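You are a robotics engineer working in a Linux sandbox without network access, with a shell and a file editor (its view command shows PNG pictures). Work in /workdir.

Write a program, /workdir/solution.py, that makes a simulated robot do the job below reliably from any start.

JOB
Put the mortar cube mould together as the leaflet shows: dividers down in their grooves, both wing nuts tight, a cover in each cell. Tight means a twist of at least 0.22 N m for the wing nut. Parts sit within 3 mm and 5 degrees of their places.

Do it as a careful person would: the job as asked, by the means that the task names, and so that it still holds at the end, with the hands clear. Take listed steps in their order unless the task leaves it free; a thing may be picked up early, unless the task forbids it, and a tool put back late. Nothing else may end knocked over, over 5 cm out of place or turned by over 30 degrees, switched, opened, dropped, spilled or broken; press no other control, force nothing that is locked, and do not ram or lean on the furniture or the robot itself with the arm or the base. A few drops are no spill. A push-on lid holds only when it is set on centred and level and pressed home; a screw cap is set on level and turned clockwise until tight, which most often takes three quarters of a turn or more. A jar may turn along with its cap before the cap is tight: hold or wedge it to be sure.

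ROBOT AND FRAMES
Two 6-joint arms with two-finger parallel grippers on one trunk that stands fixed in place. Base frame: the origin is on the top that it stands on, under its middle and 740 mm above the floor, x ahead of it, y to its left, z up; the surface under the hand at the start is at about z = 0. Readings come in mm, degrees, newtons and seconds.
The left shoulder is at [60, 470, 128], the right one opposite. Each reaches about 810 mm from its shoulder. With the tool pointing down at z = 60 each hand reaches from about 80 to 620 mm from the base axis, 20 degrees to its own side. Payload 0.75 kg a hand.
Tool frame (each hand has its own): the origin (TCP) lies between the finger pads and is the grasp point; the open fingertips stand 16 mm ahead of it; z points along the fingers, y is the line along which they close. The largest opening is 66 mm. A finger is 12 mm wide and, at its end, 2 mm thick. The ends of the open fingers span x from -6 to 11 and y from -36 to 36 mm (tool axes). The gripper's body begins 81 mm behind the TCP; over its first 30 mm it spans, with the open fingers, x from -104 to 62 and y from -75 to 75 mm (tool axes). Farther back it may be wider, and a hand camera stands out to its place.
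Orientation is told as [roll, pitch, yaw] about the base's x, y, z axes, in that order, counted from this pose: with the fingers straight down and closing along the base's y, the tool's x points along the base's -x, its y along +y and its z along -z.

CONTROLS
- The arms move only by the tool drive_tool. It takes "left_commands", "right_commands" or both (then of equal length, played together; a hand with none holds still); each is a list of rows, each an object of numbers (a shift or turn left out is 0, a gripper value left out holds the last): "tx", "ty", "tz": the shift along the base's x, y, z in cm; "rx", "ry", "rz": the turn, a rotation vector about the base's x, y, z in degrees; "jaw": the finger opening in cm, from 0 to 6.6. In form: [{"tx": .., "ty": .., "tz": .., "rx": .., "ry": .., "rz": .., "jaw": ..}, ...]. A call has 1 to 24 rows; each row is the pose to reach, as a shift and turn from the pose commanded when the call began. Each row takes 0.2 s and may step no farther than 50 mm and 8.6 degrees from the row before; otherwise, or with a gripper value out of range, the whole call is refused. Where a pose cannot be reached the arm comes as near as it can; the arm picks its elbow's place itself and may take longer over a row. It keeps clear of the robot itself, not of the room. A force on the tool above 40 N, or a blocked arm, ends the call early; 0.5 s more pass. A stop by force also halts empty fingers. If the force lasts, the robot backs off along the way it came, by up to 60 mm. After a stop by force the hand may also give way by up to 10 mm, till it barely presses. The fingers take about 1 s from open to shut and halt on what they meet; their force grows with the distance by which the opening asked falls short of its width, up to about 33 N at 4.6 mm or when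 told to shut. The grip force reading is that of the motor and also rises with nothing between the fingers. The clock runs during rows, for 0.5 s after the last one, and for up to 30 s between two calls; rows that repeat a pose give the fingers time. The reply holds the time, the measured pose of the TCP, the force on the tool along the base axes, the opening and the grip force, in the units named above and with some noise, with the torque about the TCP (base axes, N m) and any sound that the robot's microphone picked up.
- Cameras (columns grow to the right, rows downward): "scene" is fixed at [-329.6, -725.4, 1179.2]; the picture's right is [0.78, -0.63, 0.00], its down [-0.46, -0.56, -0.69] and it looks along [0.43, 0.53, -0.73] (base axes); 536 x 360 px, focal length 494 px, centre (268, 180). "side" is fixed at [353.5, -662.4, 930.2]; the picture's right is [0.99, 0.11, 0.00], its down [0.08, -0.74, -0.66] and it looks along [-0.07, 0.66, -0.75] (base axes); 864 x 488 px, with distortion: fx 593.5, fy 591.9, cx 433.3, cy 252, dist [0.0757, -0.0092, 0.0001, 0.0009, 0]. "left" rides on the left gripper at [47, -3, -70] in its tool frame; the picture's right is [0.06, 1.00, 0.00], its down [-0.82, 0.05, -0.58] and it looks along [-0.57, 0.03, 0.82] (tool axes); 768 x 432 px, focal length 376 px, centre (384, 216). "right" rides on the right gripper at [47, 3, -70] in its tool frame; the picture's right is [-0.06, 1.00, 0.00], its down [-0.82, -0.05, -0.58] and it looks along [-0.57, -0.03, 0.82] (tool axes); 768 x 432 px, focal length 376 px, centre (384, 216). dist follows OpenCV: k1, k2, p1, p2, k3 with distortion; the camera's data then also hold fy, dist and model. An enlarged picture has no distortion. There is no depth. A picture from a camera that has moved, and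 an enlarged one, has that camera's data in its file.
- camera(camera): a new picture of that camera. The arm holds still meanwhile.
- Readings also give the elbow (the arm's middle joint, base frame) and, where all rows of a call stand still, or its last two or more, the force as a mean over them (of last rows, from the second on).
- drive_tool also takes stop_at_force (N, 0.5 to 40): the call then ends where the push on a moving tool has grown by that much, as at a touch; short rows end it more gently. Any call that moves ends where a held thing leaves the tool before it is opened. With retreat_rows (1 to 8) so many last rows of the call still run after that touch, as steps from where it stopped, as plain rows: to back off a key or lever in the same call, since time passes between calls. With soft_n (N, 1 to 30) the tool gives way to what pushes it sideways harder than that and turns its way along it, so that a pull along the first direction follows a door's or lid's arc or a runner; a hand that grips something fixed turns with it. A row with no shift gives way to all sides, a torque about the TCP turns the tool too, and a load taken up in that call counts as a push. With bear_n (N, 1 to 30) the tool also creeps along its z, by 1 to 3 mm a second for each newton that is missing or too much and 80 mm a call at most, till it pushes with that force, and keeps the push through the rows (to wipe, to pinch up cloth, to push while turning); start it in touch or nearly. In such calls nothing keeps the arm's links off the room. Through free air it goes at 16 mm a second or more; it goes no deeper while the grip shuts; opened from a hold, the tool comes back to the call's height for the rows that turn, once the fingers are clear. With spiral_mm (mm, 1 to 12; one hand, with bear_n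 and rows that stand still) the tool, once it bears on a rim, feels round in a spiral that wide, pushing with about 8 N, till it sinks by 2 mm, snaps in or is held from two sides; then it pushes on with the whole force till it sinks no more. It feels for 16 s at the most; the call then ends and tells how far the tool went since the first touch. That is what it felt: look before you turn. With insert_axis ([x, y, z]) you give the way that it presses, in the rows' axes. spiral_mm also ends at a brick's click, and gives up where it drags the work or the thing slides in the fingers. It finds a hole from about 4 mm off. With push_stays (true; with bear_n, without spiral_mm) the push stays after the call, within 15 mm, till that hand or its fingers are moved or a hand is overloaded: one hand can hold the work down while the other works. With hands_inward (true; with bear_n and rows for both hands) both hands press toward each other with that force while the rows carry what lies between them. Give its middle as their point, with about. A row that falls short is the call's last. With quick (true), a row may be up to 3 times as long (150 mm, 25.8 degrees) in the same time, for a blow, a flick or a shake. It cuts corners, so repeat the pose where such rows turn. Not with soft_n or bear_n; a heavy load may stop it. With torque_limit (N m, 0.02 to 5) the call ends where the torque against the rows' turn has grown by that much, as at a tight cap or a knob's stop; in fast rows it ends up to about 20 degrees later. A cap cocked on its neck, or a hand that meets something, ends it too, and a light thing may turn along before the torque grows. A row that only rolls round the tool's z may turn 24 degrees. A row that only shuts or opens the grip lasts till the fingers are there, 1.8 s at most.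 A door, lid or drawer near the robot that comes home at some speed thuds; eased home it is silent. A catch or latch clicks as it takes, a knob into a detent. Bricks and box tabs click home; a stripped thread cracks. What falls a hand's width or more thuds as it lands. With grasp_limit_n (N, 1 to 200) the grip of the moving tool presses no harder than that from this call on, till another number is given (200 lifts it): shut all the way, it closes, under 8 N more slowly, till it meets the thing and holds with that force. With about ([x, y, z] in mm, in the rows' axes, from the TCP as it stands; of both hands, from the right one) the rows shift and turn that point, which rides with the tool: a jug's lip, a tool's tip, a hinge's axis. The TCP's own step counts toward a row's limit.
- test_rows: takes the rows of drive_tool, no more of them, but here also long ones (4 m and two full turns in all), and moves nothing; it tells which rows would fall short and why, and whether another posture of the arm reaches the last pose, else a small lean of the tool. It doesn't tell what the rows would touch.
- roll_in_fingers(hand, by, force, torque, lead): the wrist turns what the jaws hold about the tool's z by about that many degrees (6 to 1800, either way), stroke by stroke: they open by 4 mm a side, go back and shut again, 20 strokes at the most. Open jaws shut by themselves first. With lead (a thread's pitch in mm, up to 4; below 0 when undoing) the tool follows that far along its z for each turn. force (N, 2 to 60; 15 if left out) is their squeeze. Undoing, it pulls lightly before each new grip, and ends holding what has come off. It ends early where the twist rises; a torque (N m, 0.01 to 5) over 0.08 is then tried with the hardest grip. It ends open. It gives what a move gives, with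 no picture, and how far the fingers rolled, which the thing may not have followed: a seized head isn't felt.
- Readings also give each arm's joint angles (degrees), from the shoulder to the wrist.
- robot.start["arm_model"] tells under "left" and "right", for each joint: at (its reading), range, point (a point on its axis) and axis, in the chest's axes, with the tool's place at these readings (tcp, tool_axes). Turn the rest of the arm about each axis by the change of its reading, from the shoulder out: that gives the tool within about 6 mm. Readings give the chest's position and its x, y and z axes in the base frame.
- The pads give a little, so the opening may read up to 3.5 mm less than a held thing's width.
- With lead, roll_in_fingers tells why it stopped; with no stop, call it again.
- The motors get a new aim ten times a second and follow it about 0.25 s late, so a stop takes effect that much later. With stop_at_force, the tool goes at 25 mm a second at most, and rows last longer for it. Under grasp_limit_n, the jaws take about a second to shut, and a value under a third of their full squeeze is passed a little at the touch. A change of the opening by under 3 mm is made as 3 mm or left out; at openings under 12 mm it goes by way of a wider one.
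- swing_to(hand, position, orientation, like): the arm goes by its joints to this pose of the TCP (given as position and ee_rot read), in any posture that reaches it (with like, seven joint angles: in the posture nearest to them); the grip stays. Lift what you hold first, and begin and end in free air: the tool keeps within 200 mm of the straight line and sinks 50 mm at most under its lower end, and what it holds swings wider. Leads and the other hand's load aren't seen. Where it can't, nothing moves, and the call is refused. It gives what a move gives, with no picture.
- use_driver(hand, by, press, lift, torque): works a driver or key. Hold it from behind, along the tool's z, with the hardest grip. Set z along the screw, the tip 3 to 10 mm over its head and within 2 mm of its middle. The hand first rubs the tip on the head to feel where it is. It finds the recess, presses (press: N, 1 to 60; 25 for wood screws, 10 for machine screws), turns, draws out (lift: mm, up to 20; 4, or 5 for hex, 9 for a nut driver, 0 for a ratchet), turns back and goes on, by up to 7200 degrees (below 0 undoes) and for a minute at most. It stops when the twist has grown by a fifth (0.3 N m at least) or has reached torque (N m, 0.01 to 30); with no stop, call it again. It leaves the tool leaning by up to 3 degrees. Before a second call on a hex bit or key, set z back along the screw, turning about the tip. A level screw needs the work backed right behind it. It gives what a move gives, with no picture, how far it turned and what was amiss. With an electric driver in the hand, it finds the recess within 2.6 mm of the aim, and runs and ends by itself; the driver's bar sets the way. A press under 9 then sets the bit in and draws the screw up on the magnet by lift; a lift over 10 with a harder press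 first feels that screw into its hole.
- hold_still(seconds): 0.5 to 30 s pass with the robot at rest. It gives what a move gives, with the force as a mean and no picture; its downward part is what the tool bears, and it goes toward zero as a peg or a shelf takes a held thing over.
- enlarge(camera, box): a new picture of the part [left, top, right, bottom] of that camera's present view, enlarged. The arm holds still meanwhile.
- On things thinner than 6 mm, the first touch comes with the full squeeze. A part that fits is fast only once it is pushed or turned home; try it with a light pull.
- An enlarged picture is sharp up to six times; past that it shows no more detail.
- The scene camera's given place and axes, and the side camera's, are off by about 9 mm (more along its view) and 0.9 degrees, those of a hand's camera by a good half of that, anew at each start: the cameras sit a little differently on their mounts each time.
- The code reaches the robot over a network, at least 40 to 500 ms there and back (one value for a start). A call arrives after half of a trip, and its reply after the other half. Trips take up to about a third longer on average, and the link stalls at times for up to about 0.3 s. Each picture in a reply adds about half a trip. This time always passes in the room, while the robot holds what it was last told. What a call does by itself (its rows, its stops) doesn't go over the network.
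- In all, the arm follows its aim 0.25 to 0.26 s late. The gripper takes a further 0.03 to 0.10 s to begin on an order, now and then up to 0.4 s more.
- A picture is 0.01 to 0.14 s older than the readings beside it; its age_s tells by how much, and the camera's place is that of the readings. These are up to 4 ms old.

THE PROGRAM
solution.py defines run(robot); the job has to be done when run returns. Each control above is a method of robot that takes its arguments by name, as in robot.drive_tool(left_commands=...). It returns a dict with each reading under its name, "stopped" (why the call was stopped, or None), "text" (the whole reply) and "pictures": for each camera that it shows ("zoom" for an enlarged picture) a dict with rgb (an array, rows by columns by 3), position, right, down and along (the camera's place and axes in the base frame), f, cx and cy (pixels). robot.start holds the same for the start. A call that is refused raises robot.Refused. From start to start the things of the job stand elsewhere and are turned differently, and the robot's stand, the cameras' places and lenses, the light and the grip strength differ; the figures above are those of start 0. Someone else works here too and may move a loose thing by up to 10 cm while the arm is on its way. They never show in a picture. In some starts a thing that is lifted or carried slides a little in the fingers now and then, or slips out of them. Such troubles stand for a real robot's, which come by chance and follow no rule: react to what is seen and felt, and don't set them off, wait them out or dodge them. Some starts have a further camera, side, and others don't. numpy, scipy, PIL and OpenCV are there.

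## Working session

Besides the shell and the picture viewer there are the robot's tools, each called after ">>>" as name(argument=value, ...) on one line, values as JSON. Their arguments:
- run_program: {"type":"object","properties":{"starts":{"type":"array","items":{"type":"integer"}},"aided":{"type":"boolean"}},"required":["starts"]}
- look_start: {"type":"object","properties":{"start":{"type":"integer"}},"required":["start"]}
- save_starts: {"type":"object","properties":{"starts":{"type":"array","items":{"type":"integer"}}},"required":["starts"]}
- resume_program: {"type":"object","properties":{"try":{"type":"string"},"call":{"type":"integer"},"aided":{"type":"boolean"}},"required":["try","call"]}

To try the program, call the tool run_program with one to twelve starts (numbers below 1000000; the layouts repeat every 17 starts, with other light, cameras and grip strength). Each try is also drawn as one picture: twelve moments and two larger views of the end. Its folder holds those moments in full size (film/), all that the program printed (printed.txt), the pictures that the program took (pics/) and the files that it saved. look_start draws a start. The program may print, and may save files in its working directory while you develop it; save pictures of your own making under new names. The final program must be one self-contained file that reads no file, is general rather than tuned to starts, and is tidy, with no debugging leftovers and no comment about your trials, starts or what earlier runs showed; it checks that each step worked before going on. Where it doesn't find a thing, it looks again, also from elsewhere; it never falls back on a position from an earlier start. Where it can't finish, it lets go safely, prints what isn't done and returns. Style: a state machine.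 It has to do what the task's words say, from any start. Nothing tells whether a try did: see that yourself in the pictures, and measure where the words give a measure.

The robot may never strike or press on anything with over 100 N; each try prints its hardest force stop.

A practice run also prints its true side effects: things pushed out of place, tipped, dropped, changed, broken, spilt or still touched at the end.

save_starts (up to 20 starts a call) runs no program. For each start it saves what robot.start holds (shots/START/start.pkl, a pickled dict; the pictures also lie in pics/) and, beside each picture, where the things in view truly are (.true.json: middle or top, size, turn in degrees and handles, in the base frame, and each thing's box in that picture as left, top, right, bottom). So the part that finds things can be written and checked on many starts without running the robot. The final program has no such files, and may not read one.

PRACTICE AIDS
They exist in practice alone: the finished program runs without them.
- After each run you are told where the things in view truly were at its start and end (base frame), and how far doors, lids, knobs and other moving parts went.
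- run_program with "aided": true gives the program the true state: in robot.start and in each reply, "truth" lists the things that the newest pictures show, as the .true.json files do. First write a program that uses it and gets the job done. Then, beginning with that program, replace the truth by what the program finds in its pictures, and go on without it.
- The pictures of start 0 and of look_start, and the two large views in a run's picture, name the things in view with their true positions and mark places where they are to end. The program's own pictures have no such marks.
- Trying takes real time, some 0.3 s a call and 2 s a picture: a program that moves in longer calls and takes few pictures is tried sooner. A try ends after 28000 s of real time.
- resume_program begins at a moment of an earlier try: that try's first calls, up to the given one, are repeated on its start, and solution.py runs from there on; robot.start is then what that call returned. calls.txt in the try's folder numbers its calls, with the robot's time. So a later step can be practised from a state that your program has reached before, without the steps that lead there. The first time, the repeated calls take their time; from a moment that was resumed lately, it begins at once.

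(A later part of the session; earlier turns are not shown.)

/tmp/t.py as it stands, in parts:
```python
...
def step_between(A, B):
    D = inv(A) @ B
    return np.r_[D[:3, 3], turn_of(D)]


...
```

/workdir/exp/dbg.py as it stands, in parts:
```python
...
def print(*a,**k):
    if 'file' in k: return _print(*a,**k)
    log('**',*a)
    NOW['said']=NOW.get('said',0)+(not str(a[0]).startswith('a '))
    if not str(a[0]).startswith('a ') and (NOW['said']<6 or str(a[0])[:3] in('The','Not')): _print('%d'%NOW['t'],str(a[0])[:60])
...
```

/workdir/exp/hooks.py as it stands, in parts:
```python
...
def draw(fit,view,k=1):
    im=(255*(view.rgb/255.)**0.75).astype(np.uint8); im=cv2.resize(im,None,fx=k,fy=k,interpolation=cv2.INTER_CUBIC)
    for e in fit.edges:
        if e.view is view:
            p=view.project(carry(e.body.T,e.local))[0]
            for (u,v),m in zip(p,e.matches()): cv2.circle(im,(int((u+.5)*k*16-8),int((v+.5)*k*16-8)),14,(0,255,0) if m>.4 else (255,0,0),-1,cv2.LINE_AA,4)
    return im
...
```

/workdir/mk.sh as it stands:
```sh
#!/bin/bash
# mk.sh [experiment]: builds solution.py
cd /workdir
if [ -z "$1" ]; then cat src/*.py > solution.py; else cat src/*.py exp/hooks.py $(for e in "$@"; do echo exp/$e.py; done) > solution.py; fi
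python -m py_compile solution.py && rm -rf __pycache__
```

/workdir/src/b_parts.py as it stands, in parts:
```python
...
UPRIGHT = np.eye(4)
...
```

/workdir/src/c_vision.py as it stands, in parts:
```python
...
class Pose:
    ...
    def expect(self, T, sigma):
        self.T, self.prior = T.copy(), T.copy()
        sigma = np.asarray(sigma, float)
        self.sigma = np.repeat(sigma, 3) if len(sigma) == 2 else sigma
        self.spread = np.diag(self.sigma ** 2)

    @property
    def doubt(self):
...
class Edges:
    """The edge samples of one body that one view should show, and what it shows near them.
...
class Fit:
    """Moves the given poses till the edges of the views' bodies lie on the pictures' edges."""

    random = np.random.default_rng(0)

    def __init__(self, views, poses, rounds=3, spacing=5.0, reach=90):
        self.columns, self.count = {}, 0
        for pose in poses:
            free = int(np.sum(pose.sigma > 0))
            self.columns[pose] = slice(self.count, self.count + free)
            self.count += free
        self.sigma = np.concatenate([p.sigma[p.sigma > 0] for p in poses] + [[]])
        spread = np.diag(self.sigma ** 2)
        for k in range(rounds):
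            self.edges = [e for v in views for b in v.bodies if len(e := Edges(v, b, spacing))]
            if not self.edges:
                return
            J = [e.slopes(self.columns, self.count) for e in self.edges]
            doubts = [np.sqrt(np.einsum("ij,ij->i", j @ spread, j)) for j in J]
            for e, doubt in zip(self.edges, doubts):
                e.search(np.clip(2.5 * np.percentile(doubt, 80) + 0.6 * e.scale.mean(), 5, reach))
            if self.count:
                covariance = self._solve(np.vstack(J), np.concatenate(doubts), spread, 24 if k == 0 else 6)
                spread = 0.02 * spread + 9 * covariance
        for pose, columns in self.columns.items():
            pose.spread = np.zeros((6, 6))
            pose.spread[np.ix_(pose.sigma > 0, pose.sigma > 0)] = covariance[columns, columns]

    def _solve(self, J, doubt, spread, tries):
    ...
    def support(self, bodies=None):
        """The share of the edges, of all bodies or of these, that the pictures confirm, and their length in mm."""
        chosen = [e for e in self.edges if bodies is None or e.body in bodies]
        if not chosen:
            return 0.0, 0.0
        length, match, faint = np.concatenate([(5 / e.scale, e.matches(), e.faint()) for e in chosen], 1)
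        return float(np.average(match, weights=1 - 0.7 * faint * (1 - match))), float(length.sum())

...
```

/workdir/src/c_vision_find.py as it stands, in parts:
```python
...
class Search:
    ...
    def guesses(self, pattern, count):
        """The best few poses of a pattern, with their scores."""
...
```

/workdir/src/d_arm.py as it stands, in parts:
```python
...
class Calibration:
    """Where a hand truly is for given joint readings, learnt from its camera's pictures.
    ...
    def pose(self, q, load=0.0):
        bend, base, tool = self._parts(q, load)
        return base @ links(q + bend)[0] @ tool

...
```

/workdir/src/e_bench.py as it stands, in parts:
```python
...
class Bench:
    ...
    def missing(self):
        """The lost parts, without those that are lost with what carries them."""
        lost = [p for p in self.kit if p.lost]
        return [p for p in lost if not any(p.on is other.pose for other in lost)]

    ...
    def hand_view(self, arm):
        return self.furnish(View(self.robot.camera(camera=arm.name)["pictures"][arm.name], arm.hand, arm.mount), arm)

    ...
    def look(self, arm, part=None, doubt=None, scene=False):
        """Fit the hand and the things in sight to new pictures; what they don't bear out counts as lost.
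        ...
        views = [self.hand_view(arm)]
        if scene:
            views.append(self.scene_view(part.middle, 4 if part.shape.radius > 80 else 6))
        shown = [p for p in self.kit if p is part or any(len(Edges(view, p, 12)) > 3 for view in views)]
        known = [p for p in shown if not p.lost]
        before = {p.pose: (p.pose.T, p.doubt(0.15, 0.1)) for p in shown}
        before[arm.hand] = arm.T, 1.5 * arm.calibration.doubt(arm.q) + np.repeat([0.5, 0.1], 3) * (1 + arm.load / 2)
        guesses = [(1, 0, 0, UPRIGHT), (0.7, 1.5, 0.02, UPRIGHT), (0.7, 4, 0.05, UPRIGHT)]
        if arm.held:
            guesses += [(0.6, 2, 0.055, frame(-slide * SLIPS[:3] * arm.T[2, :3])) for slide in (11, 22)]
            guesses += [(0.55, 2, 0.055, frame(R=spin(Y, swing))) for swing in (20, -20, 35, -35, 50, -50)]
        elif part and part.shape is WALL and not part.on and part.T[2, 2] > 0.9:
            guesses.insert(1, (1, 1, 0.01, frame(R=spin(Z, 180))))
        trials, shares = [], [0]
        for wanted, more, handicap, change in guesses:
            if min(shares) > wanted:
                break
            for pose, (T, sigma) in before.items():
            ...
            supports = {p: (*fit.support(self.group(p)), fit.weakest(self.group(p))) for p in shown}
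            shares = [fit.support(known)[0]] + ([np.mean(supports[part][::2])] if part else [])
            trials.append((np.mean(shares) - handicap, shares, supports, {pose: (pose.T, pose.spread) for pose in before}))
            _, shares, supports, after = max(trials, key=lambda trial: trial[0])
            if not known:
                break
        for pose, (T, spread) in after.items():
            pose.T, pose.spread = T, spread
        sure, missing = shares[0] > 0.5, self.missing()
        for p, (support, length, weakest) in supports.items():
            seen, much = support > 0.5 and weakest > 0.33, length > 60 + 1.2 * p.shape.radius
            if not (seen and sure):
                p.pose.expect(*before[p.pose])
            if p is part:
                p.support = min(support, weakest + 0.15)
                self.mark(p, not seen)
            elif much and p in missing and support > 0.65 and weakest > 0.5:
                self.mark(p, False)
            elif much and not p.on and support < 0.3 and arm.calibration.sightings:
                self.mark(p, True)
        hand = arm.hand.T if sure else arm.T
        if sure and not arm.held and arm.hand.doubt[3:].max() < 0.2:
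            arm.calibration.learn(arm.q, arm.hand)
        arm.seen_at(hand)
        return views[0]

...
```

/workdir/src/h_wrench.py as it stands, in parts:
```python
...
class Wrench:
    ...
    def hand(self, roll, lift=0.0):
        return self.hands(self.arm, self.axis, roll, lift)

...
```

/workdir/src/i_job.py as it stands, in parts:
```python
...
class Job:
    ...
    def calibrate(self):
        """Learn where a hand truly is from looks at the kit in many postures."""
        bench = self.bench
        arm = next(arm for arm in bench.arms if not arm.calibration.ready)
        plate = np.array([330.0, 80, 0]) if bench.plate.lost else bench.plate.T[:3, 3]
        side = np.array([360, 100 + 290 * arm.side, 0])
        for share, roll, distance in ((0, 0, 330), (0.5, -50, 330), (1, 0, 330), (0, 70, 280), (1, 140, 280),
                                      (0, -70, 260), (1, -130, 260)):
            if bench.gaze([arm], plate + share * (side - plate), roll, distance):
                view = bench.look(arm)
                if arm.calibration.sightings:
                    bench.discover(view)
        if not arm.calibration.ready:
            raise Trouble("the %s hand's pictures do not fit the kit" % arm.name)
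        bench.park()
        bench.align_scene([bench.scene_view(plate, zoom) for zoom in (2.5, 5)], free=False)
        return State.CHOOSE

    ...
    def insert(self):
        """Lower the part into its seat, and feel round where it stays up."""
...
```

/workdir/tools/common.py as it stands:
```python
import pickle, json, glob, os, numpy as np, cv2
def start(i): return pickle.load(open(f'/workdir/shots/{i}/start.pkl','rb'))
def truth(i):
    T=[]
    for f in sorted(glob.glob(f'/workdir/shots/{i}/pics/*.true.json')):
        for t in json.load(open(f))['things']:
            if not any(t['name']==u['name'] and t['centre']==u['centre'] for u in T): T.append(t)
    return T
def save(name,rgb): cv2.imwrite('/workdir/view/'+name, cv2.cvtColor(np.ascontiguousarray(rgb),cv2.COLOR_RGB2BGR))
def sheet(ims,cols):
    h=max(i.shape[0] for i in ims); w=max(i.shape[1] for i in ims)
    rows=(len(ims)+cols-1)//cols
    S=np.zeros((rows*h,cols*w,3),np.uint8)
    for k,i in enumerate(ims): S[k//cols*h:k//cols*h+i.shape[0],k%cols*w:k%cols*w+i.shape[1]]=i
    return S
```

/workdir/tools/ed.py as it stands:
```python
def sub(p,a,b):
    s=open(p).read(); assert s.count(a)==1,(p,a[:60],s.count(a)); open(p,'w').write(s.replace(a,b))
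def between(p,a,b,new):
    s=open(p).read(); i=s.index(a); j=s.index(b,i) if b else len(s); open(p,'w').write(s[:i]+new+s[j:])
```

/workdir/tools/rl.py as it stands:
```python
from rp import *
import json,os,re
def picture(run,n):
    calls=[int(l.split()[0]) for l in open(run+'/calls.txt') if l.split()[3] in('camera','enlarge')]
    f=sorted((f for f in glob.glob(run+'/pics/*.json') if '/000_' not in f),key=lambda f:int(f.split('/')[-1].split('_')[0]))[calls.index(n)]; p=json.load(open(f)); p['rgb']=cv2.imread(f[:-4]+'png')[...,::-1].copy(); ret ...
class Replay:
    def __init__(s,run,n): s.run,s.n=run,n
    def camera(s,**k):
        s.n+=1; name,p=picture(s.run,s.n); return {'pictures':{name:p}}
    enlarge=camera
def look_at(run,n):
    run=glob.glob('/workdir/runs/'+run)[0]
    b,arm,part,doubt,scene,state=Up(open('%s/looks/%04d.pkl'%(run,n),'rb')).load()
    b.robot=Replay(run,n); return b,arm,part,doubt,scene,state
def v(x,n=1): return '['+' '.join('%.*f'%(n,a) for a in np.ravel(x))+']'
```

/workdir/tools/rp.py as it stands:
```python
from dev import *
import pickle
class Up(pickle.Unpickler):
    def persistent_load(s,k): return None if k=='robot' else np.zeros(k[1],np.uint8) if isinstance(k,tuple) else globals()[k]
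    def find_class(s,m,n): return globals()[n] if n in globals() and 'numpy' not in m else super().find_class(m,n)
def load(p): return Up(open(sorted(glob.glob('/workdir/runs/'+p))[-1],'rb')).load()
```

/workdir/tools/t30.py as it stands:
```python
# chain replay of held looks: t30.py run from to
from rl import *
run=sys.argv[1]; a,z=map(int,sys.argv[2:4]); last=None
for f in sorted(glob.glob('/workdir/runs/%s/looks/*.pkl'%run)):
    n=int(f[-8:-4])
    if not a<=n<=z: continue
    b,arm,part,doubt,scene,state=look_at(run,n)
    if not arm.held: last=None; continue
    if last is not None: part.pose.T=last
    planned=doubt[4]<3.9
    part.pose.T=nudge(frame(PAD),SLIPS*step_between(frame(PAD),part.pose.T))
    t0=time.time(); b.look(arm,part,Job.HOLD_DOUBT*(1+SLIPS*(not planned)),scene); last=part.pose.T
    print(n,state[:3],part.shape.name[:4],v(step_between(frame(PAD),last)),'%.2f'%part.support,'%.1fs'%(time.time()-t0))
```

View /workdir/view/a.png

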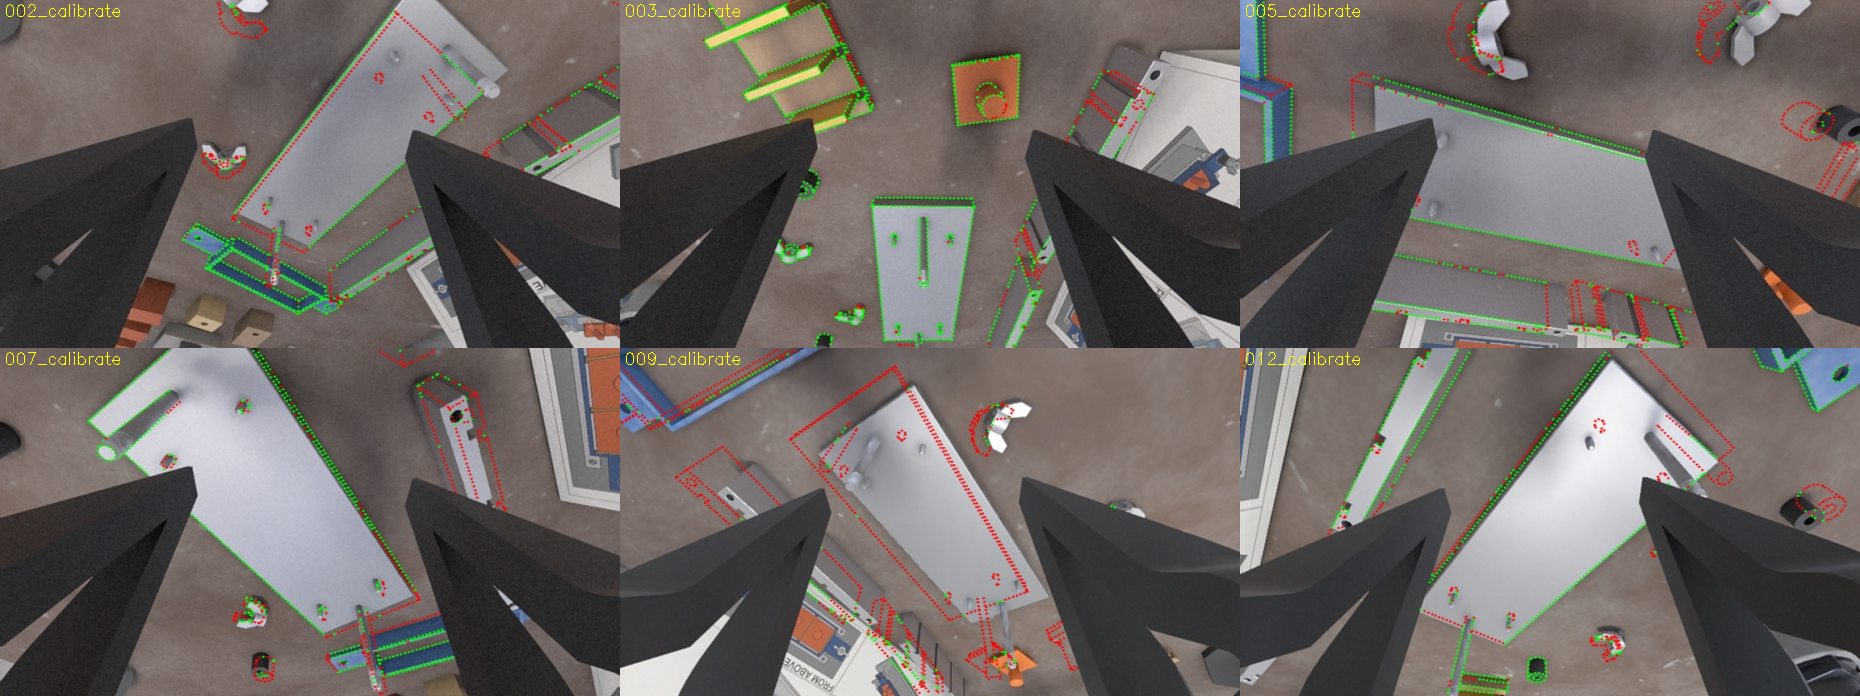

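```bash
cd /workdir; for d in runs/04[5-9]*; do echo -n "${d:5} "; awk '/CALIBRATE/{c=1} /REACH|SEEK/{c=0} c&&/look#/{match($0,/x[0-9]+ [lr]/); a=substr($0,RSTART,RLENGTH); match($0,/sup \[[0-9.]+/); printf "%s%s:%s ", substr(a,length(a)), substr(a,2,1), substr($0,RSTART+7,2)}' $d/log.txt; echo; done
```

```text
045_start102 l1:79 l1:80 l1:76 l1:75 l1:76 l1:81 l1:75 r1:76 r1:84 r1:89 r1:75 r1:79 r1:93 
046_start120 l1:83 l1:82 l1:79 l1:84 l1:83 l1:79 l1:75 r1:84 r1:91 r1:86 r1:86 r1:83 r1:93 
046_start122 l1:81 l1:79 l1:83 l1:88 l1:76 l1:87 l1:76 r1:79 r1:89 r1:84 r1:83 r1:88 r1:85 
046_start123 l1:85 l1:82 l1:83 l1:85 l1:84 l1:89 l1:81 r1:74 r1:83 r1:88 r1:77 r1:82 r1:92 
046_start124 l1:83 l1:80 l1:82 l1:82 l1:79 l1:78 l1:74 r1:76 r1:82 r1:87 r1:78 r1:87 r1:81 r1:96 
046_start126 l1:87 l1:87 l1:84 l1:89 l1:78 l1:91 l1:80 r2:78 r1:85 r1:78 r1:77 r1:88 r1:92 
046_start128 l1:90 l1:85 l1:86 l1:88 l1:87 l1:87 l1:86 r1:79 r1:88 r1:89 r1:79 r1:85 r1:89 r1:90 
046_start133 l1:81 l1:77 l1:77 l1:77 l1:87 l3:65 r1:90 r1:88 r1:92 r1:94 
046_start134 l1:85 l1:84 l1:82 l1:88 l1:78 l1:86 l1:81 r1:85 r1:91 r1:84 r1:82 r1:90 r1:93 
047_start150 l1:85 l1:83 l1:81 l1:80 l1:89 l1:81 r1:87 r1:87 r1:90 r1:95 
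048_start143 l1:85 l1:85 l1:86 l1:87 l1:83 l1:91 l1:82 r1:81 r1:92 r1:87 r1:86 r1:91 r1:95 
049_start138 l3:60 l1:77 l1:82 l3:55 l1:73 l3:57 l3:77 r3:16 r3:63 r1:78 r3:57 r1:79 r3:66 r1:78 
049_start142 l1:90 l1:87 l1:86 l1:88 l1:87 l1:92 l1:84 r1:85 r1:91 r1:86 r1:93 r1:94 
049_start144 l1:86 l1:88 l1:87 l1:89 l1:82 l1:86 l1:85 r1:92 r1:95 r1:97 r1:92 r1:94 r1:97 
049_start146 l1:91 l1:88 l1:87 l1:86 l1:89 l1:85 r1:90 r1:83 r1:91 r1:87 
049_start147 l3:77 l1:76 l1:80 l3:73 l1:73 l1:76 l1:84 r1:70 r1:76 r1:73 r1:79 r1:89 
049_start148 l1:79 l1:85 l1:84 l1:85 l1:78 l1:83 l1:75 r1:80 r1:86 r1:86 r1:83 r1:89 r1:86 r1:90 
049_start149 l1:86 l1:82 l1:82 l1:82 l1:82 l1:82 l1:76 r1:82 r1:89 r1:88 r1:79 r1:88 r1:87 r1:90 
049_start152 l1:87 l1:85 l1:83 l1:86 l1:82 l1:88 l1:82 r1:86 r1:93 r1:86 r1:94 r1:96 
049_start167 l1:87 l1:85 l1:86 l1:81 l1:89 l1:85 r1:86 r1:83 r1:87 r1:90 
```

```bash
cd /workdir/tools; cat > t34.py <<'E'
# first looks of each arm, replayed with several seeds
from rl import *
import collections
runs=sys.argv[2:] or ['049_start138','049_start147','046_start126','046_start133','046_start123']
for run in runs:
    fs=sorted(glob.glob('/workdir/runs/%s/looks/*.pkl'%run)); seen=set()
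    for f in fs[:16]:
        n=int(f[-8:-4]); b,arm,*_=look_at(run,n)
        if arm.calibration.sightings or arm.name in seen: continue
        seen.add(arm.name); out=[]; t0=time.time()
        for seed in range(int(sys.argv[1])):
            b,arm,part,doubt,scene,state=look_at(run,n); Fit.random=np.random.default_rng(seed); h=arm.T
            view=b.look(arm); out.append(Fit([view],[],1).support()[0])
        print(run,n,arm.name[0],v(out,2),v(step_between(h,arm.T)),'%.1fs'%((time.time()-t0)/len(out)),v(1.5*Calibration(arm.shoulder).doubt(arm.q),0))
E
OMP_NUM_THREADS=1 python t34.py 6
```

```text
049_start138 31 l [0.66 0.63 0.66 0.63 0.54 0.69] [-15.1 -28.7 -6.8 1.8 -3.2 2.1] 1.3s [34 42 42 5 8 6]
049_start138 61 r [0.16 0.47 0.47 0.16 0.16 0.16] [0.0 0.0 0.0 0.0 -0.0 0.0] 1.5s [34 45 46 5 8 6]
049_start147 31 l [0.64 0.71 0.89 0.66 0.75 0.73] [-32.9 -36.1 -3.9 0.1 -0.3 0.8] 0.9s [35 39 37 5 8 6]
049_start147 60 r [0.70 0.70 0.70 0.70 0.70 0.70] [48.8 -4.7 -6.2 -4.2 -0.9 -1.3] 0.6s [33 47 49 5 8 6]
046_start126 31 l [0.84 0.87 0.87 0.87 0.87 0.87] [-9.8 41.0 -1.5 0.4 -1.0 -2.9] 0.6s [35 40 40 5 8 6]
046_start126 62 r [0.79 0.79 0.79 0.78 0.79 0.60] [-35.4 -21.4 -0.3 -0.3 -2.0 -3.6] 1.4s [32 49 52 5 8 6]
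046_start133 31 l [0.83 0.84 0.83 0.84 0.84 0.84] [3.7 -11.1 -2.7 3.9 0.2 -4.6] 0.6s [35 38 37 5 8 6]
046_start133 59 r [0.91 0.91 0.91 0.91 0.91 0.91] [2.3 0.3 -0.6 1.4 0.1 -2.2] 0.5s [35 36 34 5 8 6]
046_start123 31 l [0.85 0.84 0.84 0.84 0.85 0.84] [-10.3 16.9 -1.0 -1.1 1.0 -1.1] 0.5s [35 38 37 5 8 6]
046_start123 61 r [0.77 0.77 0.77 0.77 0.77 0.77] [-8.3 -14.2 5.1 -0.1 0.0 1.1] 0.7s [43 46 44 4 8 7]
```

```bash
cd /workdir/tools; cat > t35.py <<'E'
from rl import *
from common import sheet
ims=[]
for run,n in (('049_start138',31),('049_start147',31),('049_start147',60)):
  for mode in ('all','hand','again'):
    out=[]
    for seed in range(5):
        b,arm,part,doubt,scene,state=look_at(run,n); Fit.random=np.random.default_rng(seed); h=arm.T
        view=b.hand_view(arm); shown=[p for p in b.kit if len(Edges(view,p,12))>3]
        s=1.5*arm.calibration.doubt(arm.q); arm.hand.expect(h,s); bef={p.pose:(p.pose.T,p.doubt(.15,.1)) for p in shown}
        def go(s):
            arm.hand.expect(arm.hand.T,s)
            for q,(T,d) in bef.items(): q.expect(T,d)
            return Fit([view],[arm.hand]+list(bef),rounds=4)
        if mode=='hand': Fit([view],[arm.hand],rounds=3); f=go(s/6)
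        elif mode=='all': f=go(s)
        else: go(s); go(s/3); f=go(s/6)
        out.append(f.support()[0])
        if mode=='again' and seed==0: ims.append(draw(f,view)[...,::-1]); print('   ',v(step_between(h,arm.hand.T)),[(p.shape.name[:4],v(step_between(bef[p.pose][0],p.pose.T)[[0,1,5]])) for p in shown if not p.on])
    print(run,n,mode,v(out,2))
cv2.imwrite('../view/a.png',sheet(ims,2))
E
OMP_NUM_THREADS=1 python t35.py
```

```text
049_start138 31 all [0.78 0.55 0.66 0.67 0.78]
049_start138 31 hand [0.47 0.46 0.86 0.86 0.86]
    [-17.6 -26.6 -1.6 1.8 -3.7 2.8] [('plat', '[0.0 -0.0 -0.0]'), ('coll', '[-0.3 -0.1 0.1]'), ('cove', '[0.0 0.0 0.0]'), ('wall', '[0.4 0.5 0.1]'), ('wall', '[-0.2 -0.1 -0.2]'), ('wing', '[-0.4 0.8 -0.4]'), ('wing', '[0.2 0.4 0.6]')]
049_start138 31 again [0.86 0.86 0.86 0.86 0.86]
049_start147 31 all [0.63 0.66 0.68 0.63 0.67]
049_start147 31 hand [0.89 0.90 0.90 0.76 0.90]
    [-34.7 -40.8 1.3 -0.9 -0.9 0.7] [('plat', '[0.0 0.0 -0.0]'), ('coll', '[-0.0 -0.9 0.2]'), ('cove', '[0.0 0.0 0.0]'), ('cove', '[0.8 -0.3 0.7]'), ('wall', '[-1.0 -0.2 -0.1]'), ('wing', '[2.5 -2.5 0.3]'), ('wing', '[-3.0 -1.9 -1.9]'), ('spac', '[0.0 0.0 0.0]')]
049_start147 31 again [0.90 0.90 0.89 0.89 0.90]
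049_start147 60 all [0.70 0.70 0.70 0.70 0.70]
049_start147 60 hand [0.70 0.70 0.70 0.70 0.70]
    [47.6 -4.1 -5.8 -4.1 -1.0 -1.3] [('plat', '[0.1 -0.3 0.2]'), ('cove', '[0.1 0.1 0.0]'), ('cove', '[-0.0 0.4 -0.0]'), ('rack', '[0.1 -0.3 0.0]'), ('wall', '[0.1 -0.1 0.1]'), ('wing', '[0.1 -0.1 -0.1]'), ('spac', '[0.1 -0.0 0.0]')]
049_start147 60 again [0.70 0.69 0.70 0.70 0.70]
```

View /workdir/view/a.png

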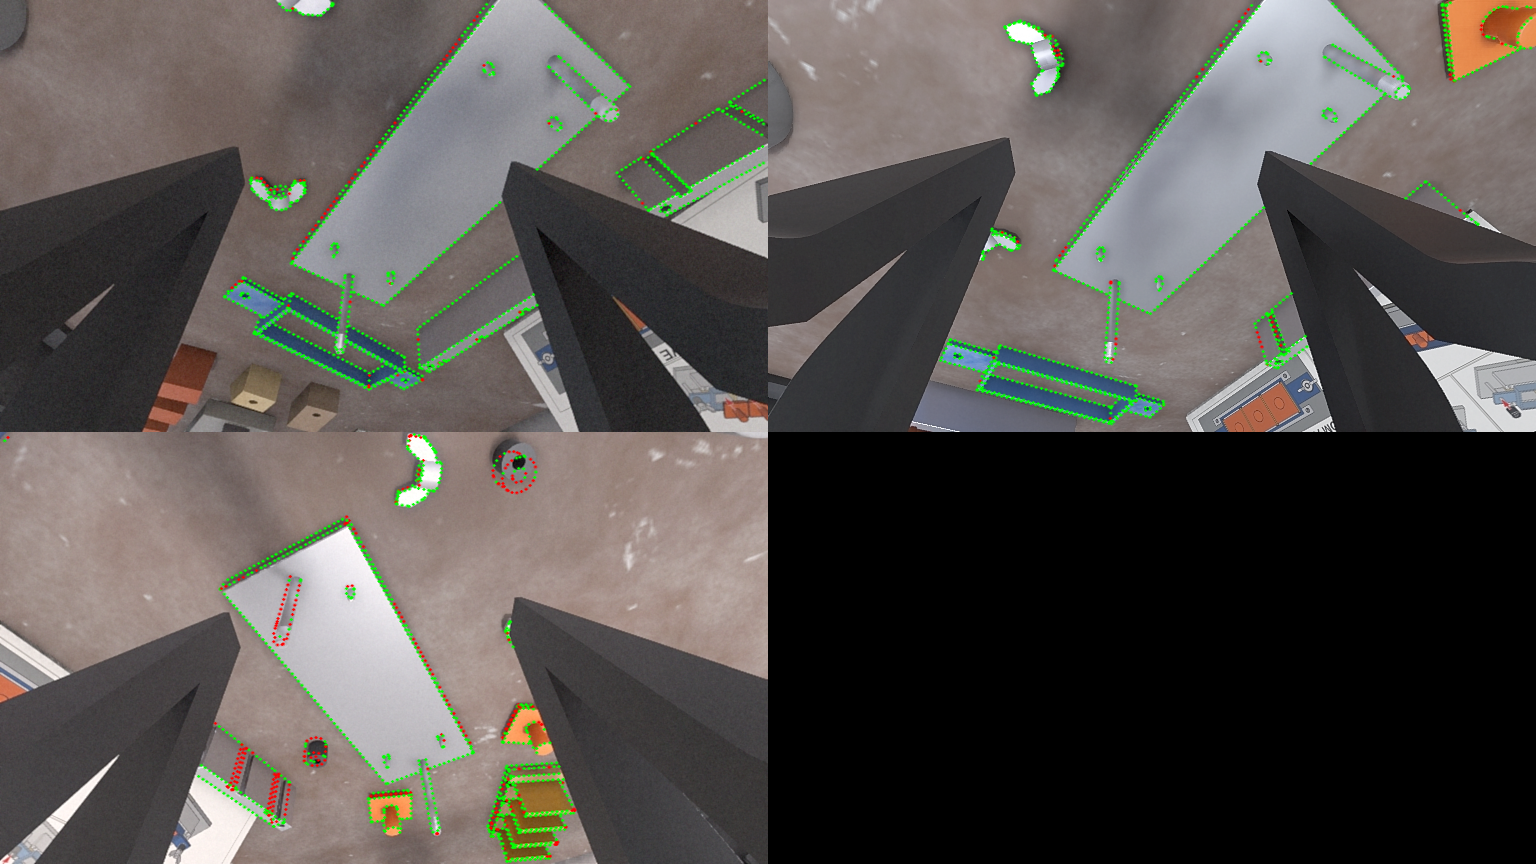

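```bash
cd /workdir; grep -n "Fit(" src/*.py; cat src/c_vision_find.py | sed -n '/def finds/,$p'
```

```text
src/c_vision_find.py:126:            support, length = Fit([self.view], [pose]).support()
src/d_arm.py:143:        if Fit(views, [self.mount], rounds=4).support()[0] < 0.6:
src/e_bench.py:185:            Fit([view], [pose])
src/e_bench.py:240:            fit = Fit(views, [pose, ray], rounds=4)
src/e_bench.py:257:        Fit(views, [self.overhead] + [p.pose for p in loose], rounds=4)
src/e_bench.py:288:            fit = Fit(views, list(before), rounds=3 if max(arm.hand.sigma) < 5 and not more else 4)
    def finds(self, pattern, count, least):
        """Those guesses that all the edges of the thing bear out, with the weight of their evidence."""
        finds = []
        for score, T in self.guesses(pattern, count):
            pose = Pose(T, flatly(2.5, 130 / pattern.radius * (len(pattern.yaws) > 1)))
            self.view.bodies = [Body(shape, pose, W) for shape, W in pattern.members]
            support, length = Fit([self.view], [pose]).support()
            if support > least and score * support ** 2 > 0.2:
                finds.append(((support - 0.5) * length, pose.T))
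        return finds
```

```bash
cd /workdir; python - <<'E'
import sys; sys.path.insert(0,'tools')
from ed import *
p='src/c_vision.py'
sub(p,'''    """Moves the given poses till the edges of the views' bodies lie on the pictures' edges."""
''','''    """Moves the given poses till the edges of the views' bodies lie on the pictures' edges.

    Each round searches less widely than the last. While the search is still wide it narrows slowly.
    """
''')
sub(p,'''        spread = np.diag(self.sigma ** 2)
        for k in range(rounds):
''','''        spread, done = np.diag(self.sigma ** 2), 0
        for k in range(rounds + 3):
''')
sub(p,'''            if self.count:
                covariance = self._solve(np.vstack(J), np.concatenate(doubts), spread, 24 if k == 0 else 6)
                spread = 0.02 * spread + 9 * covariance
''','''            wide = np.percentile(np.concatenate(doubts), 80) > 12
            if self.count:
                covariance = self._solve(np.vstack(J), np.concatenate(doubts), spread, 24 if k == 0 or wide else 6)
                spread = (0.15 if wide else 0.02) * spread + 9 * covariance
            done += not wide
            if done == rounds:
                break
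''')
sub('src/d_arm.py','[self.mount], rounds=4)','[self.mount])')
p='src/e_bench.py'
sub(p,'[pose, ray], rounds=4)','[pose, ray])')
sub(p,'for p in loose], rounds=4)','for p in loose])')
sub(p,'list(before), rounds=3 if max(arm.hand.sigma) < 5 and not more else 4)','list(before))')
sub(p,'sure, missing = shares[0] > 0.5, self.missing()','sure, missing = shares[0] > (0.55 if arm.calibration.ready else 0.68), self.missing()')
sub(p,'support < 0.3 and arm.calibration.sightings:','support < 0.3 and (sure or arm.calibration.ready):')
sub(p,'if sure and not arm.held and arm.hand.doubt','if shares[0] > 0.68 and not arm.held and arm.hand.doubt')
sub('src/i_job.py','''                view = bench.look(arm)
                if arm.calibration.sightings:
''','''                count, view = len(arm.calibration.sightings), bench.look(arm)
                if len(arm.calibration.sightings) > count:
''')
E
./mk.sh dbg; cd tools; OMP_NUM_THREADS=1 python t34.py 6;  OMP_NUM_THREADS=1 python t30.py 046_start120 200 230
```

```text
049_start138 31 l [0.86 0.73 0.86 0.86 0.26 0.85] [-17.6 -26.7 -1.7 1.8 -3.8 2.8] 1.2s [34 42 42 5 8 6]
049_start138 61 r [0.16 0.16 0.16 0.16 0.16 0.16] [0.0 0.0 0.0 0.0 -0.0 0.0] 2.0s [34 45 46 5 8 6]
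049_start147 31 l [0.90 0.89 0.89 0.89 0.90 0.90] [-34.7 -40.8 1.4 -0.9 -0.9 0.7] 0.6s [35 39 37 5 8 6]
049_start147 60 r [0.70 0.70 0.70 0.70 0.70 0.70] [47.7 -4.0 -5.7 -4.1 -1.0 -1.3] 0.8s [33 47 49 5 8 6]
046_start126 31 l [0.87 0.87 0.87 0.87 0.87 0.87] [-9.8 41.0 -1.5 0.4 -1.0 -2.9] 0.7s [35 40 40 5 8 6]
046_start126 62 r [0.79 0.79 0.79 0.79 0.79 0.79] [-42.5 -13.8 1.5 0.7 -1.9 -3.3] 1.2s [32 49 52 5 8 6]
046_start133 31 l [0.84 0.84 0.84 0.84 0.84 0.84] [3.7 -11.1 -2.8 3.9 0.2 -4.6] 0.8s [35 38 37 5 8 6]
046_start133 59 r [0.91 0.91 0.91 0.91 0.91 0.91] [2.3 0.2 -0.6 1.4 0.1 -2.2] 0.6s [35 36 34 5 8 6]
046_start123 31 l [0.85 0.85 0.85 0.84 0.85 0.85] [-10.2 16.7 -0.9 -1.1 0.9 -1.2] 0.6s [35 38 37 5 8 6]
046_start123 61 r [0.77 0.77 0.77 0.77 0.77 0.77] [-8.2 -14.3 5.1 -0.2 0.0 1.1] 1.0s [43 46 44 4 8 7]
210 car divi [2.0 -0.1 23.5 -0.2 0.2 0.2] 0.83 1.8s
216 car divi [2.1 -0.2 23.5 0.2 0.1 -0.5] 0.81 0.7s
220 car divi [1.9 -0.3 23.5 0.3 0.2 -0.4] 0.82 0.7s
224 car divi [2.0 -0.4 23.5 0.6 0.3 -0.3] 0.89 0.7s
228 ins divi [2.0 -0.3 23.7 0.5 0.2 -0.3] 0.90 0.7s
```

```bash
cd /workdir; python - <<'E'
import sys; sys.path.insert(0,'tools')
from ed import *
p='src/e_bench.py'
sub(p,'''        if arm.held:
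            guesses += [(0.6''','''        if not arm.calibration.ready:
            guesses[1:1] = [(0.8, 0, 0, UPRIGHT)] * 5
        elif arm.held:
            guesses += [(0.6''')
E
./mk.sh dbg; cd tools; OMP_NUM_THREADS=1 python t34.py 10 049_start138; cd ..; awk '$1>=630 && $1<=900' runs/049_start138/log.txt | grep -v 'takes\|REACH\|RECOVER\|GRASP\|\*\* grasp' | cut -c1-200 | sed 's/  */ /g; s/the force on the tool passed its limit//; s/(the readings.*//' | head -60
```

```text
049_start138 31 l [0.86 0.86 0.86 0.86 0.69 0.85 0.86 0.85 0.86 0.85] [-17.6 -26.7 -1.6 1.8 -3.8 2.8] 1.2s [34 42 42 5 8 6]
049_start138 61 r [0.16 0.16 0.16 0.16 0.16 0.16 0.16 0.16 0.16 0.16] [0.0 0.0 0.0 0.0 -0.0 0.0] 4.9s [34 45 46 5 8 6]
 631 956.4 look#204 x1 r hand [-1.3 -1.5 -0.6 0.0 0.2 0.1] sup [0.90 1553.77] 0.7s | spacer [-0.2 0.1 -0.5 -0.2 -0.5 0.0] sup [0.88 130.81 0.84] gap 38.4 
 631 956.4 ** a spacer is in place
 636 968.9 plan wing nut left at [179 86 9] -> seat [344 149 97] tilt 40/50 q3 131/110 cost 4.4 early 0 0.4s
 639 976.4 look#205 x3 l hand [5.0 -1.3 -13.5 2.4 -0.6 -2.8] sup [0.59 535.75] 0.9s | wing nut [0.0 -0.0 0.0 0.0 -0.0 0.0] sup [0.12 250.85 0.10] gap 57.8 
 639 976.4 LOST wing nut [179 86 9] [0.12 250.85]
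 639 976.4 discover 0.6s [] missing ['wing nut'] 
 639 976.4 ** reach: the wing nut is not where it was
 641 980.2 SEEK
 648 998.6 look#206 x1 r hand [2.2 -3.3 2.4 0.5 -0.5 -0.4] sup [0.80 1748.89] 0.5s
 648 998.6 discover 0.8s [] missing ['wing nut'] 
 655 1019.9 look#207 x3 l hand [-4.4 0.7 7.2 -1.6 2.6 0.3] sup [0.56 1330.34] 1.2s
 655 1019.9 discover 0.9s [('wing nut', '[190 166 9]')] missing [] 
 657 1019.9 plan wing nut left at [190 166 9] -> seat [344 149 97] tilt 30/60 q3 141/112 cost 4.5 early 0 0.2s
 659 1026.1 look#208 x1 l hand [-0.5 -0.4 -0.6 -0.5 -0.7 0.7] sup [0.71 803.52] 0.4s | wing nut [-1.4 1.3 0.2 -0.0 16.4 0.3] sup [0.92 252.03 0.90] gap 57.8 
 659 1026.1 ** reach: the wing nut has moved
 663 1028.8 plan wing nut left at [242 -61 9] -> seat [344 149 97] tilt 30/60 q3 98/111 cost 5.3 early 0 0.2s
 666 1036.7 look#209 x2 l hand [1.3 1.3 2.6 0.3 -0.0 -0.2] sup [0.91 436.46] 0.5s | wing nut [-4.2 -6.2 -0.0 0.0 0.3 0.0] sup [0.87 227.61 0.87] gap 57.8 
 666 1036.7 ** reach: the wing nut has moved
 670 1039.5 plan wing nut left at [243 -54 9] -> seat [344 149 97] tilt 30/60 q3 101/111 cost 5.3 early 0 0.2s
 672 1041.4 look#210 x1 l hand [0.1 0.1 -0.3 0.1 -0.1 -0.2] sup [0.90 445.41] 0.3s | wing nut [-0.0 0.0 0.0 -0.0 -0.0 0.3] sup [0.86 234.41 0.85] gap 57.8 
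 679 1053.8 CARRY
 681 1053.8 look#212 x1 l hand [3.7 3.4 3.9 0.3 0.2 0.4] sup [0.89 1533.65] 0.6s | wing nut [0.9 0.1 1.4 0.8 0.3 0.1] sup [0.88 409.14 0.85] gap 42.8 
 682 1053.8 plan wing nut left at [243 -61 32] -> seat [344 149 97] tilt 30/60 q3 100/112 cost 3.3 early 0 0.0s
 687 1065.6 look#214 x1 l hand [-1.5 -0.0 -2.1 0.1 -0.8 0.2] sup [0.86 2828.71] 0.9s | wing nut [0.2 0.1 -0.3 0.9 0.0 0.1] sup [0.89 416.82 0.87] gap 42.8 
 687 1065.6 INSERT
 688 1068.0 slide [-0.7 1.6 -1.9] dq [-0.40 0.33 0.30 0.66 -0.78 -0.59] err [0.18 0.12 0.19 0.19 0.18 -0.07] F [1 1 5] 
 689 1069.0 slide [-0.6 0.1 0.3] dq [-0.18 0.26 0.04 -0.40 -0.42 0.68] err [0.04 -0.10 0.27 -0.34 0.02 0.40] F [4 1 6] 
 691 1069.0 look#216 x1 l hand [0.2 0.2 0.5 -0.1 -0.1 0.1] sup [0.89 2516.35] 1.0s | wing nut [-0.0 0.2 0.0 1.0 -0.1 0.2] sup [0.90 415.31 0.86] gap 42.8 
 692 1071.2 slide [0.3 0.3 -0.1] dq [-0.03 0.31 -0.11 0.42 -0.18 -0.28] err [-0.00 -0.17 0.13 0.07 -0.31 -0.14] F [-10 4 1] 
 693 1072.2 slide [-0.5 -0.3 0.0] dq [0.00 0.44 0.03 -0.23 0.14 0.58] err [-0.02 0.10 -0.05 -0.06 0.21 0.16] F [-5 1 3] 
 693 1072.2 entry [-0.4 -0.5 4.0 -0.1 0.0 -0.2]
 694 1074.2 slide [-0.1 0.7 3.5] dq [0.02 0.82 0.54 -0.45 -0.75 1.24] err [0.06 -0.63 0.11 0.10 -0.05 -0.29] F [1 5 10] push
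 696 1074.2 look#218 x1 l hand [0.1 0.3 -0.3 0.2 -0.1 -0.2] sup [0.90 2313.73] 0.9s | wing nut [0.1 0.1 0.1 0.6 0.3 -0.1] sup [0.91 408.45 0.87] gap 42.8 
 696 1074.2 lower True [-0.1 0.9 -0.5 0.2 0.0 0.5] F [1.3 5.2 10.2]
 696 1074.2 RELEASE
 699 1079.8 CHECK
 701 1079.8 look#220 x1 l hand [-0.2 -0.3 -0.1 -0.2 0.3 -0.1] sup [0.89 2940.02] 0.9s | wing nut [-0.1 0.8 -0.3 -0.2 -0.1 0.2] sup [0.90 494.25 0.87] gap 57.8 
 701 1079.8 ** a wing nut is in place
 703 1079.8 plan wing nut left at [191 165 9] -> seat [335 -103 97] tilt 43/50 q3 152/83 cost 7.7 early 0 0.1s
 705 1085.7 look#221 x1 l hand [-0.5 0.5 -0.2 0.4 -0.7 -0.2] sup [0.86 953.12] 0.4s | wing nut [-1.9 8.0 -0.0 -0.0 0.8 1.2] sup [0.90 248.02 0.88] gap 57.8 
 705 1085.7 ** reach: the wing nut has moved
 709 1088.5 plan wing nut left at [191 156 10] -> seat [335 -102 97] tilt 43/50 q3 152/83 cost 7.7 early 0 0.1s
 711 1090.2 look#222 x1 l hand [-0.7 -0.1 -0.3 -0.1 0.2 -0.2] sup [0.87 904.92] 0.4s | wing nut [0.2 1.0 0.0 -0.0 -0.3 -0.2] sup [0.91 249.33 0.90] gap 57.8 
 717 1100.1 STOP drive_tool stopped in row 3 (left hand):  at 40 N 
 717 1100.1 from [-47.0 -2.9 152.3 -101.4 28.7 156.8] to [-46.9 -2.4 152.2 -101.2 28.7 156.4] rows 1 row4 [-46.9 -2.4 152.2 -101.2 28.7 156.4] now [-46.8 -2.7 152.3 -101.8 29.0 157.1] F [0.2 -1.5 -
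 722 1104.7 plan wing nut left at [190 156 10] -> seat [335 -102 97] tilt 34/60 q3 150/83 cost 8.1 early 0 5.2s
 726 1121.9 look#223 x1 l hand [1.6 -0.7 0.7 -0.3 -0.1 -0.1] sup [0.81 1039.71] 0.3s | wing nut [-1.1 1.6 -0.0 -0.0 -0.1 0.0] sup [0.84 235.03 0.84] gap 57.8 
 732 1132.7 STOP drive_tool stopped in row 6 (left hand):  at 51 N 
 732 1132.7 from [-52.8 -5.0 149.7 -77.2 17.3 -53.9] to [-53.0 -4.0 149.9 -80.2 17.1 -49.4] rows 5 row4 [-53.0 -4.0 149.9 -80.0 17.1 -49.7] now [-52.9 -5.0 150.0 -80.6 17.2 -49.5] F [-2.6 -2.1 -1.7
 737 1137.5 plan wing nut left at [191 154 10] -> seat [335 -102 97] tilt 43/50 q3 152/84 cost 7.4 early 0 5.2s
 741 1154.3 look#224 x1 l hand [1.1 -1.0 -0.5 -0.3 -0.0 0.0] sup [0.87 903.50] 0.3s | wing nut [1.2 -0.9 -0.0 0.0 0.1 0.4] sup [0.91 250.56 0.90] gap 57.8 
 744 1160.0 STOP drive_tool stopped in row 3 (left hand):  at 47 N 
 744 1160.0 from [-46.5 -3.2 152.5 -100.4 28.8 155.8] to [-46.9 -2.3 152.3 -101.9 28.8 156.9] rows 1 row4 [-46.9 -2.3 152.3 -101.9 28.8 156.9] now [-46.7 -3.2 152.5 -101.8 28.5 157.3] F [-1.1 -1.4 
 749 1164.7 plan wing nut left at [190 155 10] -> seat [335 -103 97] tilt 34/60 q3 150/83 cost 8.1 early 0 5.2s
 753 1181.8 look#225 x1 l hand [1.2 -0.9 0.4 -0.4 -0.1 0.1] sup [0.81 1005.36] 0.3s | wing nut [-1.1 1.0 -0.0 0.0 -0.3 -0.5] sup [0.84 237.25 0.84] gap 57.8 
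 756 1187.7 STOP drive_tool stopped in row 5 (left hand):  at 43 N 
 756 1187.7 from [-51.9 -7.8 150.3 -66.4 19.1 -62.6] to [-52.8 -4.5 149.6 -76.5 17.5 -53.2] rows 2 row4 [-52.8 -4.5 149.6 -76.5 17.5 -53.2] now [-52.4 -5.5 150.0 -74.7 17.7 -54.2] F [-1.6 -2.1 0.9]
 761 1192.5 plan wing nut left at [191 154 10] -> seat [335 -103 97] tilt 43/50 q3 152/84 cost 7.3 early 0 4.5s
 765 1209.0 look#226 x1 l hand [-0.1 -0.6 -0.5 -0.4 -0.0 -0.2] sup [0.87 902.48] 0.3s | wing nut [1.1 -0.1 -0.0 -0.0 0.3 0.4] sup [0.91 248.21 0.89] gap 57.8 
 767 1213.4 STOP drive_tool stopped in row 5 (left hand):  at 41 N 
```

```bash
cd /workdir; grep -h -A1 'STOP.*force on the tool' runs/03[3-9]*/log.txt runs/04*/log.txt | grep -v '^--' | awk '/STOP/{match($0,/at [0-9]+ N/); f=substr($0,RSTART,RLENGTH); next} /from/{sub(/.*from/,""); sub(/rows.*now.*F/,"F"); print f,$0}' | cut -c1-130 | head -50; sed -n '/^def torques/,/^$/p;/^def links/,/^$/p' src/d_arm.py
```

```text
at 50 N  [-69.1 12.4 130.1 16.4 72.4 13.0] to [-68.7 12.9 131.0 16.7 71.2 12.4] F [0.3 -2.1 5.2]
at 42 N  [-62.0 -1.6 138.2 12.5 58.8 -98.1] to [-62.0 -0.2 138.5 12.6 56.8 -98.2] F [-1.2 -0.4 6.7]
at 42 N  after the stop); the commanded pose is now the measured one
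at 52 N  after the stop); the commanded pose is now the measured one
at 40 N  after the stop); the commanded pose is now the measured one
at 48 N  after the stop); the commanded pose is now the measured one
at 40 N  [-47.0 -2.9 152.3 -101.4 28.7 156.8] to [-46.9 -2.4 152.2 -101.2 28.7 156.4] F [0.2 -1.5 -1.1]
at 51 N  [-52.8 -5.0 149.7 -77.2 17.3 -53.9] to [-53.0 -4.0 149.9 -80.2 17.1 -49.4] F [-2.6 -2.1 -1.7]
at 47 N  [-46.5 -3.2 152.5 -100.4 28.8 155.8] to [-46.9 -2.3 152.3 -101.9 28.8 156.9] F [-1.1 -1.4 2.2]
at 43 N  [-51.9 -7.8 150.3 -66.4 19.1 -62.6] to [-52.8 -4.5 149.6 -76.5 17.5 -53.2] F [-1.6 -2.1 0.9]
at 41 N  [-45.3 -5.5 153.1 -94.7 29.2 150.7] to [-46.9 -2.1 152.2 -102.0 28.9 157.4] F [-1.9 -2.6 0.5]
at 52 N  [-52.5 -5.0 149.5 -76.0 17.9 -52.6] to [-52.5 -3.9 149.7 -78.2 17.9 -51.1] F [-1.2 -1.3 1.2]
at 45 N  [-45.2 -5.3 153.0 -95.4 29.6 151.6] to [-46.6 -2.1 152.1 -101.2 29.2 156.8] F [-7.4 3.6 2.4]
at 43 N  [-52.0 -5.3 149.9 -75.9 18.2 -53.0] to [-52.5 -4.4 149.7 -77.0 17.9 -52.3] F [-0.9 -2.2 -2.2]
at 40 N  [-46.1 -3.0 152.6 -101.9 29.3 157.2] to [-46.6 -2.2 152.3 -102.0 29.2 157.5] F [-0.5 -0.5 0.7]
at 40 N  [-45.4 -5.5 153.3 -96.3 29.1 152.2] to [-46.8 -2.2 152.3 -102.5 29.0 157.8] F [-1.2 -2.7 1.1]
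at 40 N  [-52.2 -5.1 149.8 -76.9 18.0 -52.3] to [-52.5 -4.4 149.7 -77.1 17.9 -52.3] F [-0.4 -2.1 -0.3]
def links(q):
    """From the shoulder: the tool's frame, and a point on each joint's axis with that axis."""
    q = np.moveaxis(q, -1, 0)
    upper = spin(Z, q[0]) @ spin(Y, q[1])
    lower = upper @ spin(Y, q[2])
    rolled = lower @ spin(Z, q[3])
    R = rolled @ spin(Y, q[4]) @ spin(Z, q[5])
    elbow = upper @ UPPER_ARM
    wrist = elbow + FOREARM * lower[..., 2]
    axes = [Z + 0 * elbow, upper[..., 1], upper[..., 1], lower[..., 2], rolled[..., 1], R[..., 2]]
    return (frame(wrist + HAND * R[..., 2], R),
            np.stack([0 * elbow, 0 * elbow, elbow, wrist, wrist, wrist], -2), np.stack(axes, -2))

def torques(q, load=0.0):
    """What the arm's weight and a load at the tool put on each joint, in N m."""
    T, points, axes = links(q)
    elbow, wrist = points[..., 2, :], points[..., 3, :]
    total = np.zeros(np.shape(q))
    for weight, middle, count in ((7.8, 0.65 * elbow, 2), (7.4, 0.45 * elbow + 0.55 * wrist, 3),
                                  (7.8, T[..., :3, :] @ [-12, 0, -115, 1], 6), (load, T[..., :3, 3], 6)):
        lever = middle[..., None, :] - points
        total[..., :count] += weight * (lever[..., 0] * axes[..., 1] - lever[..., 1] * axes[..., 0])[..., :count] / 1000
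    return total
```

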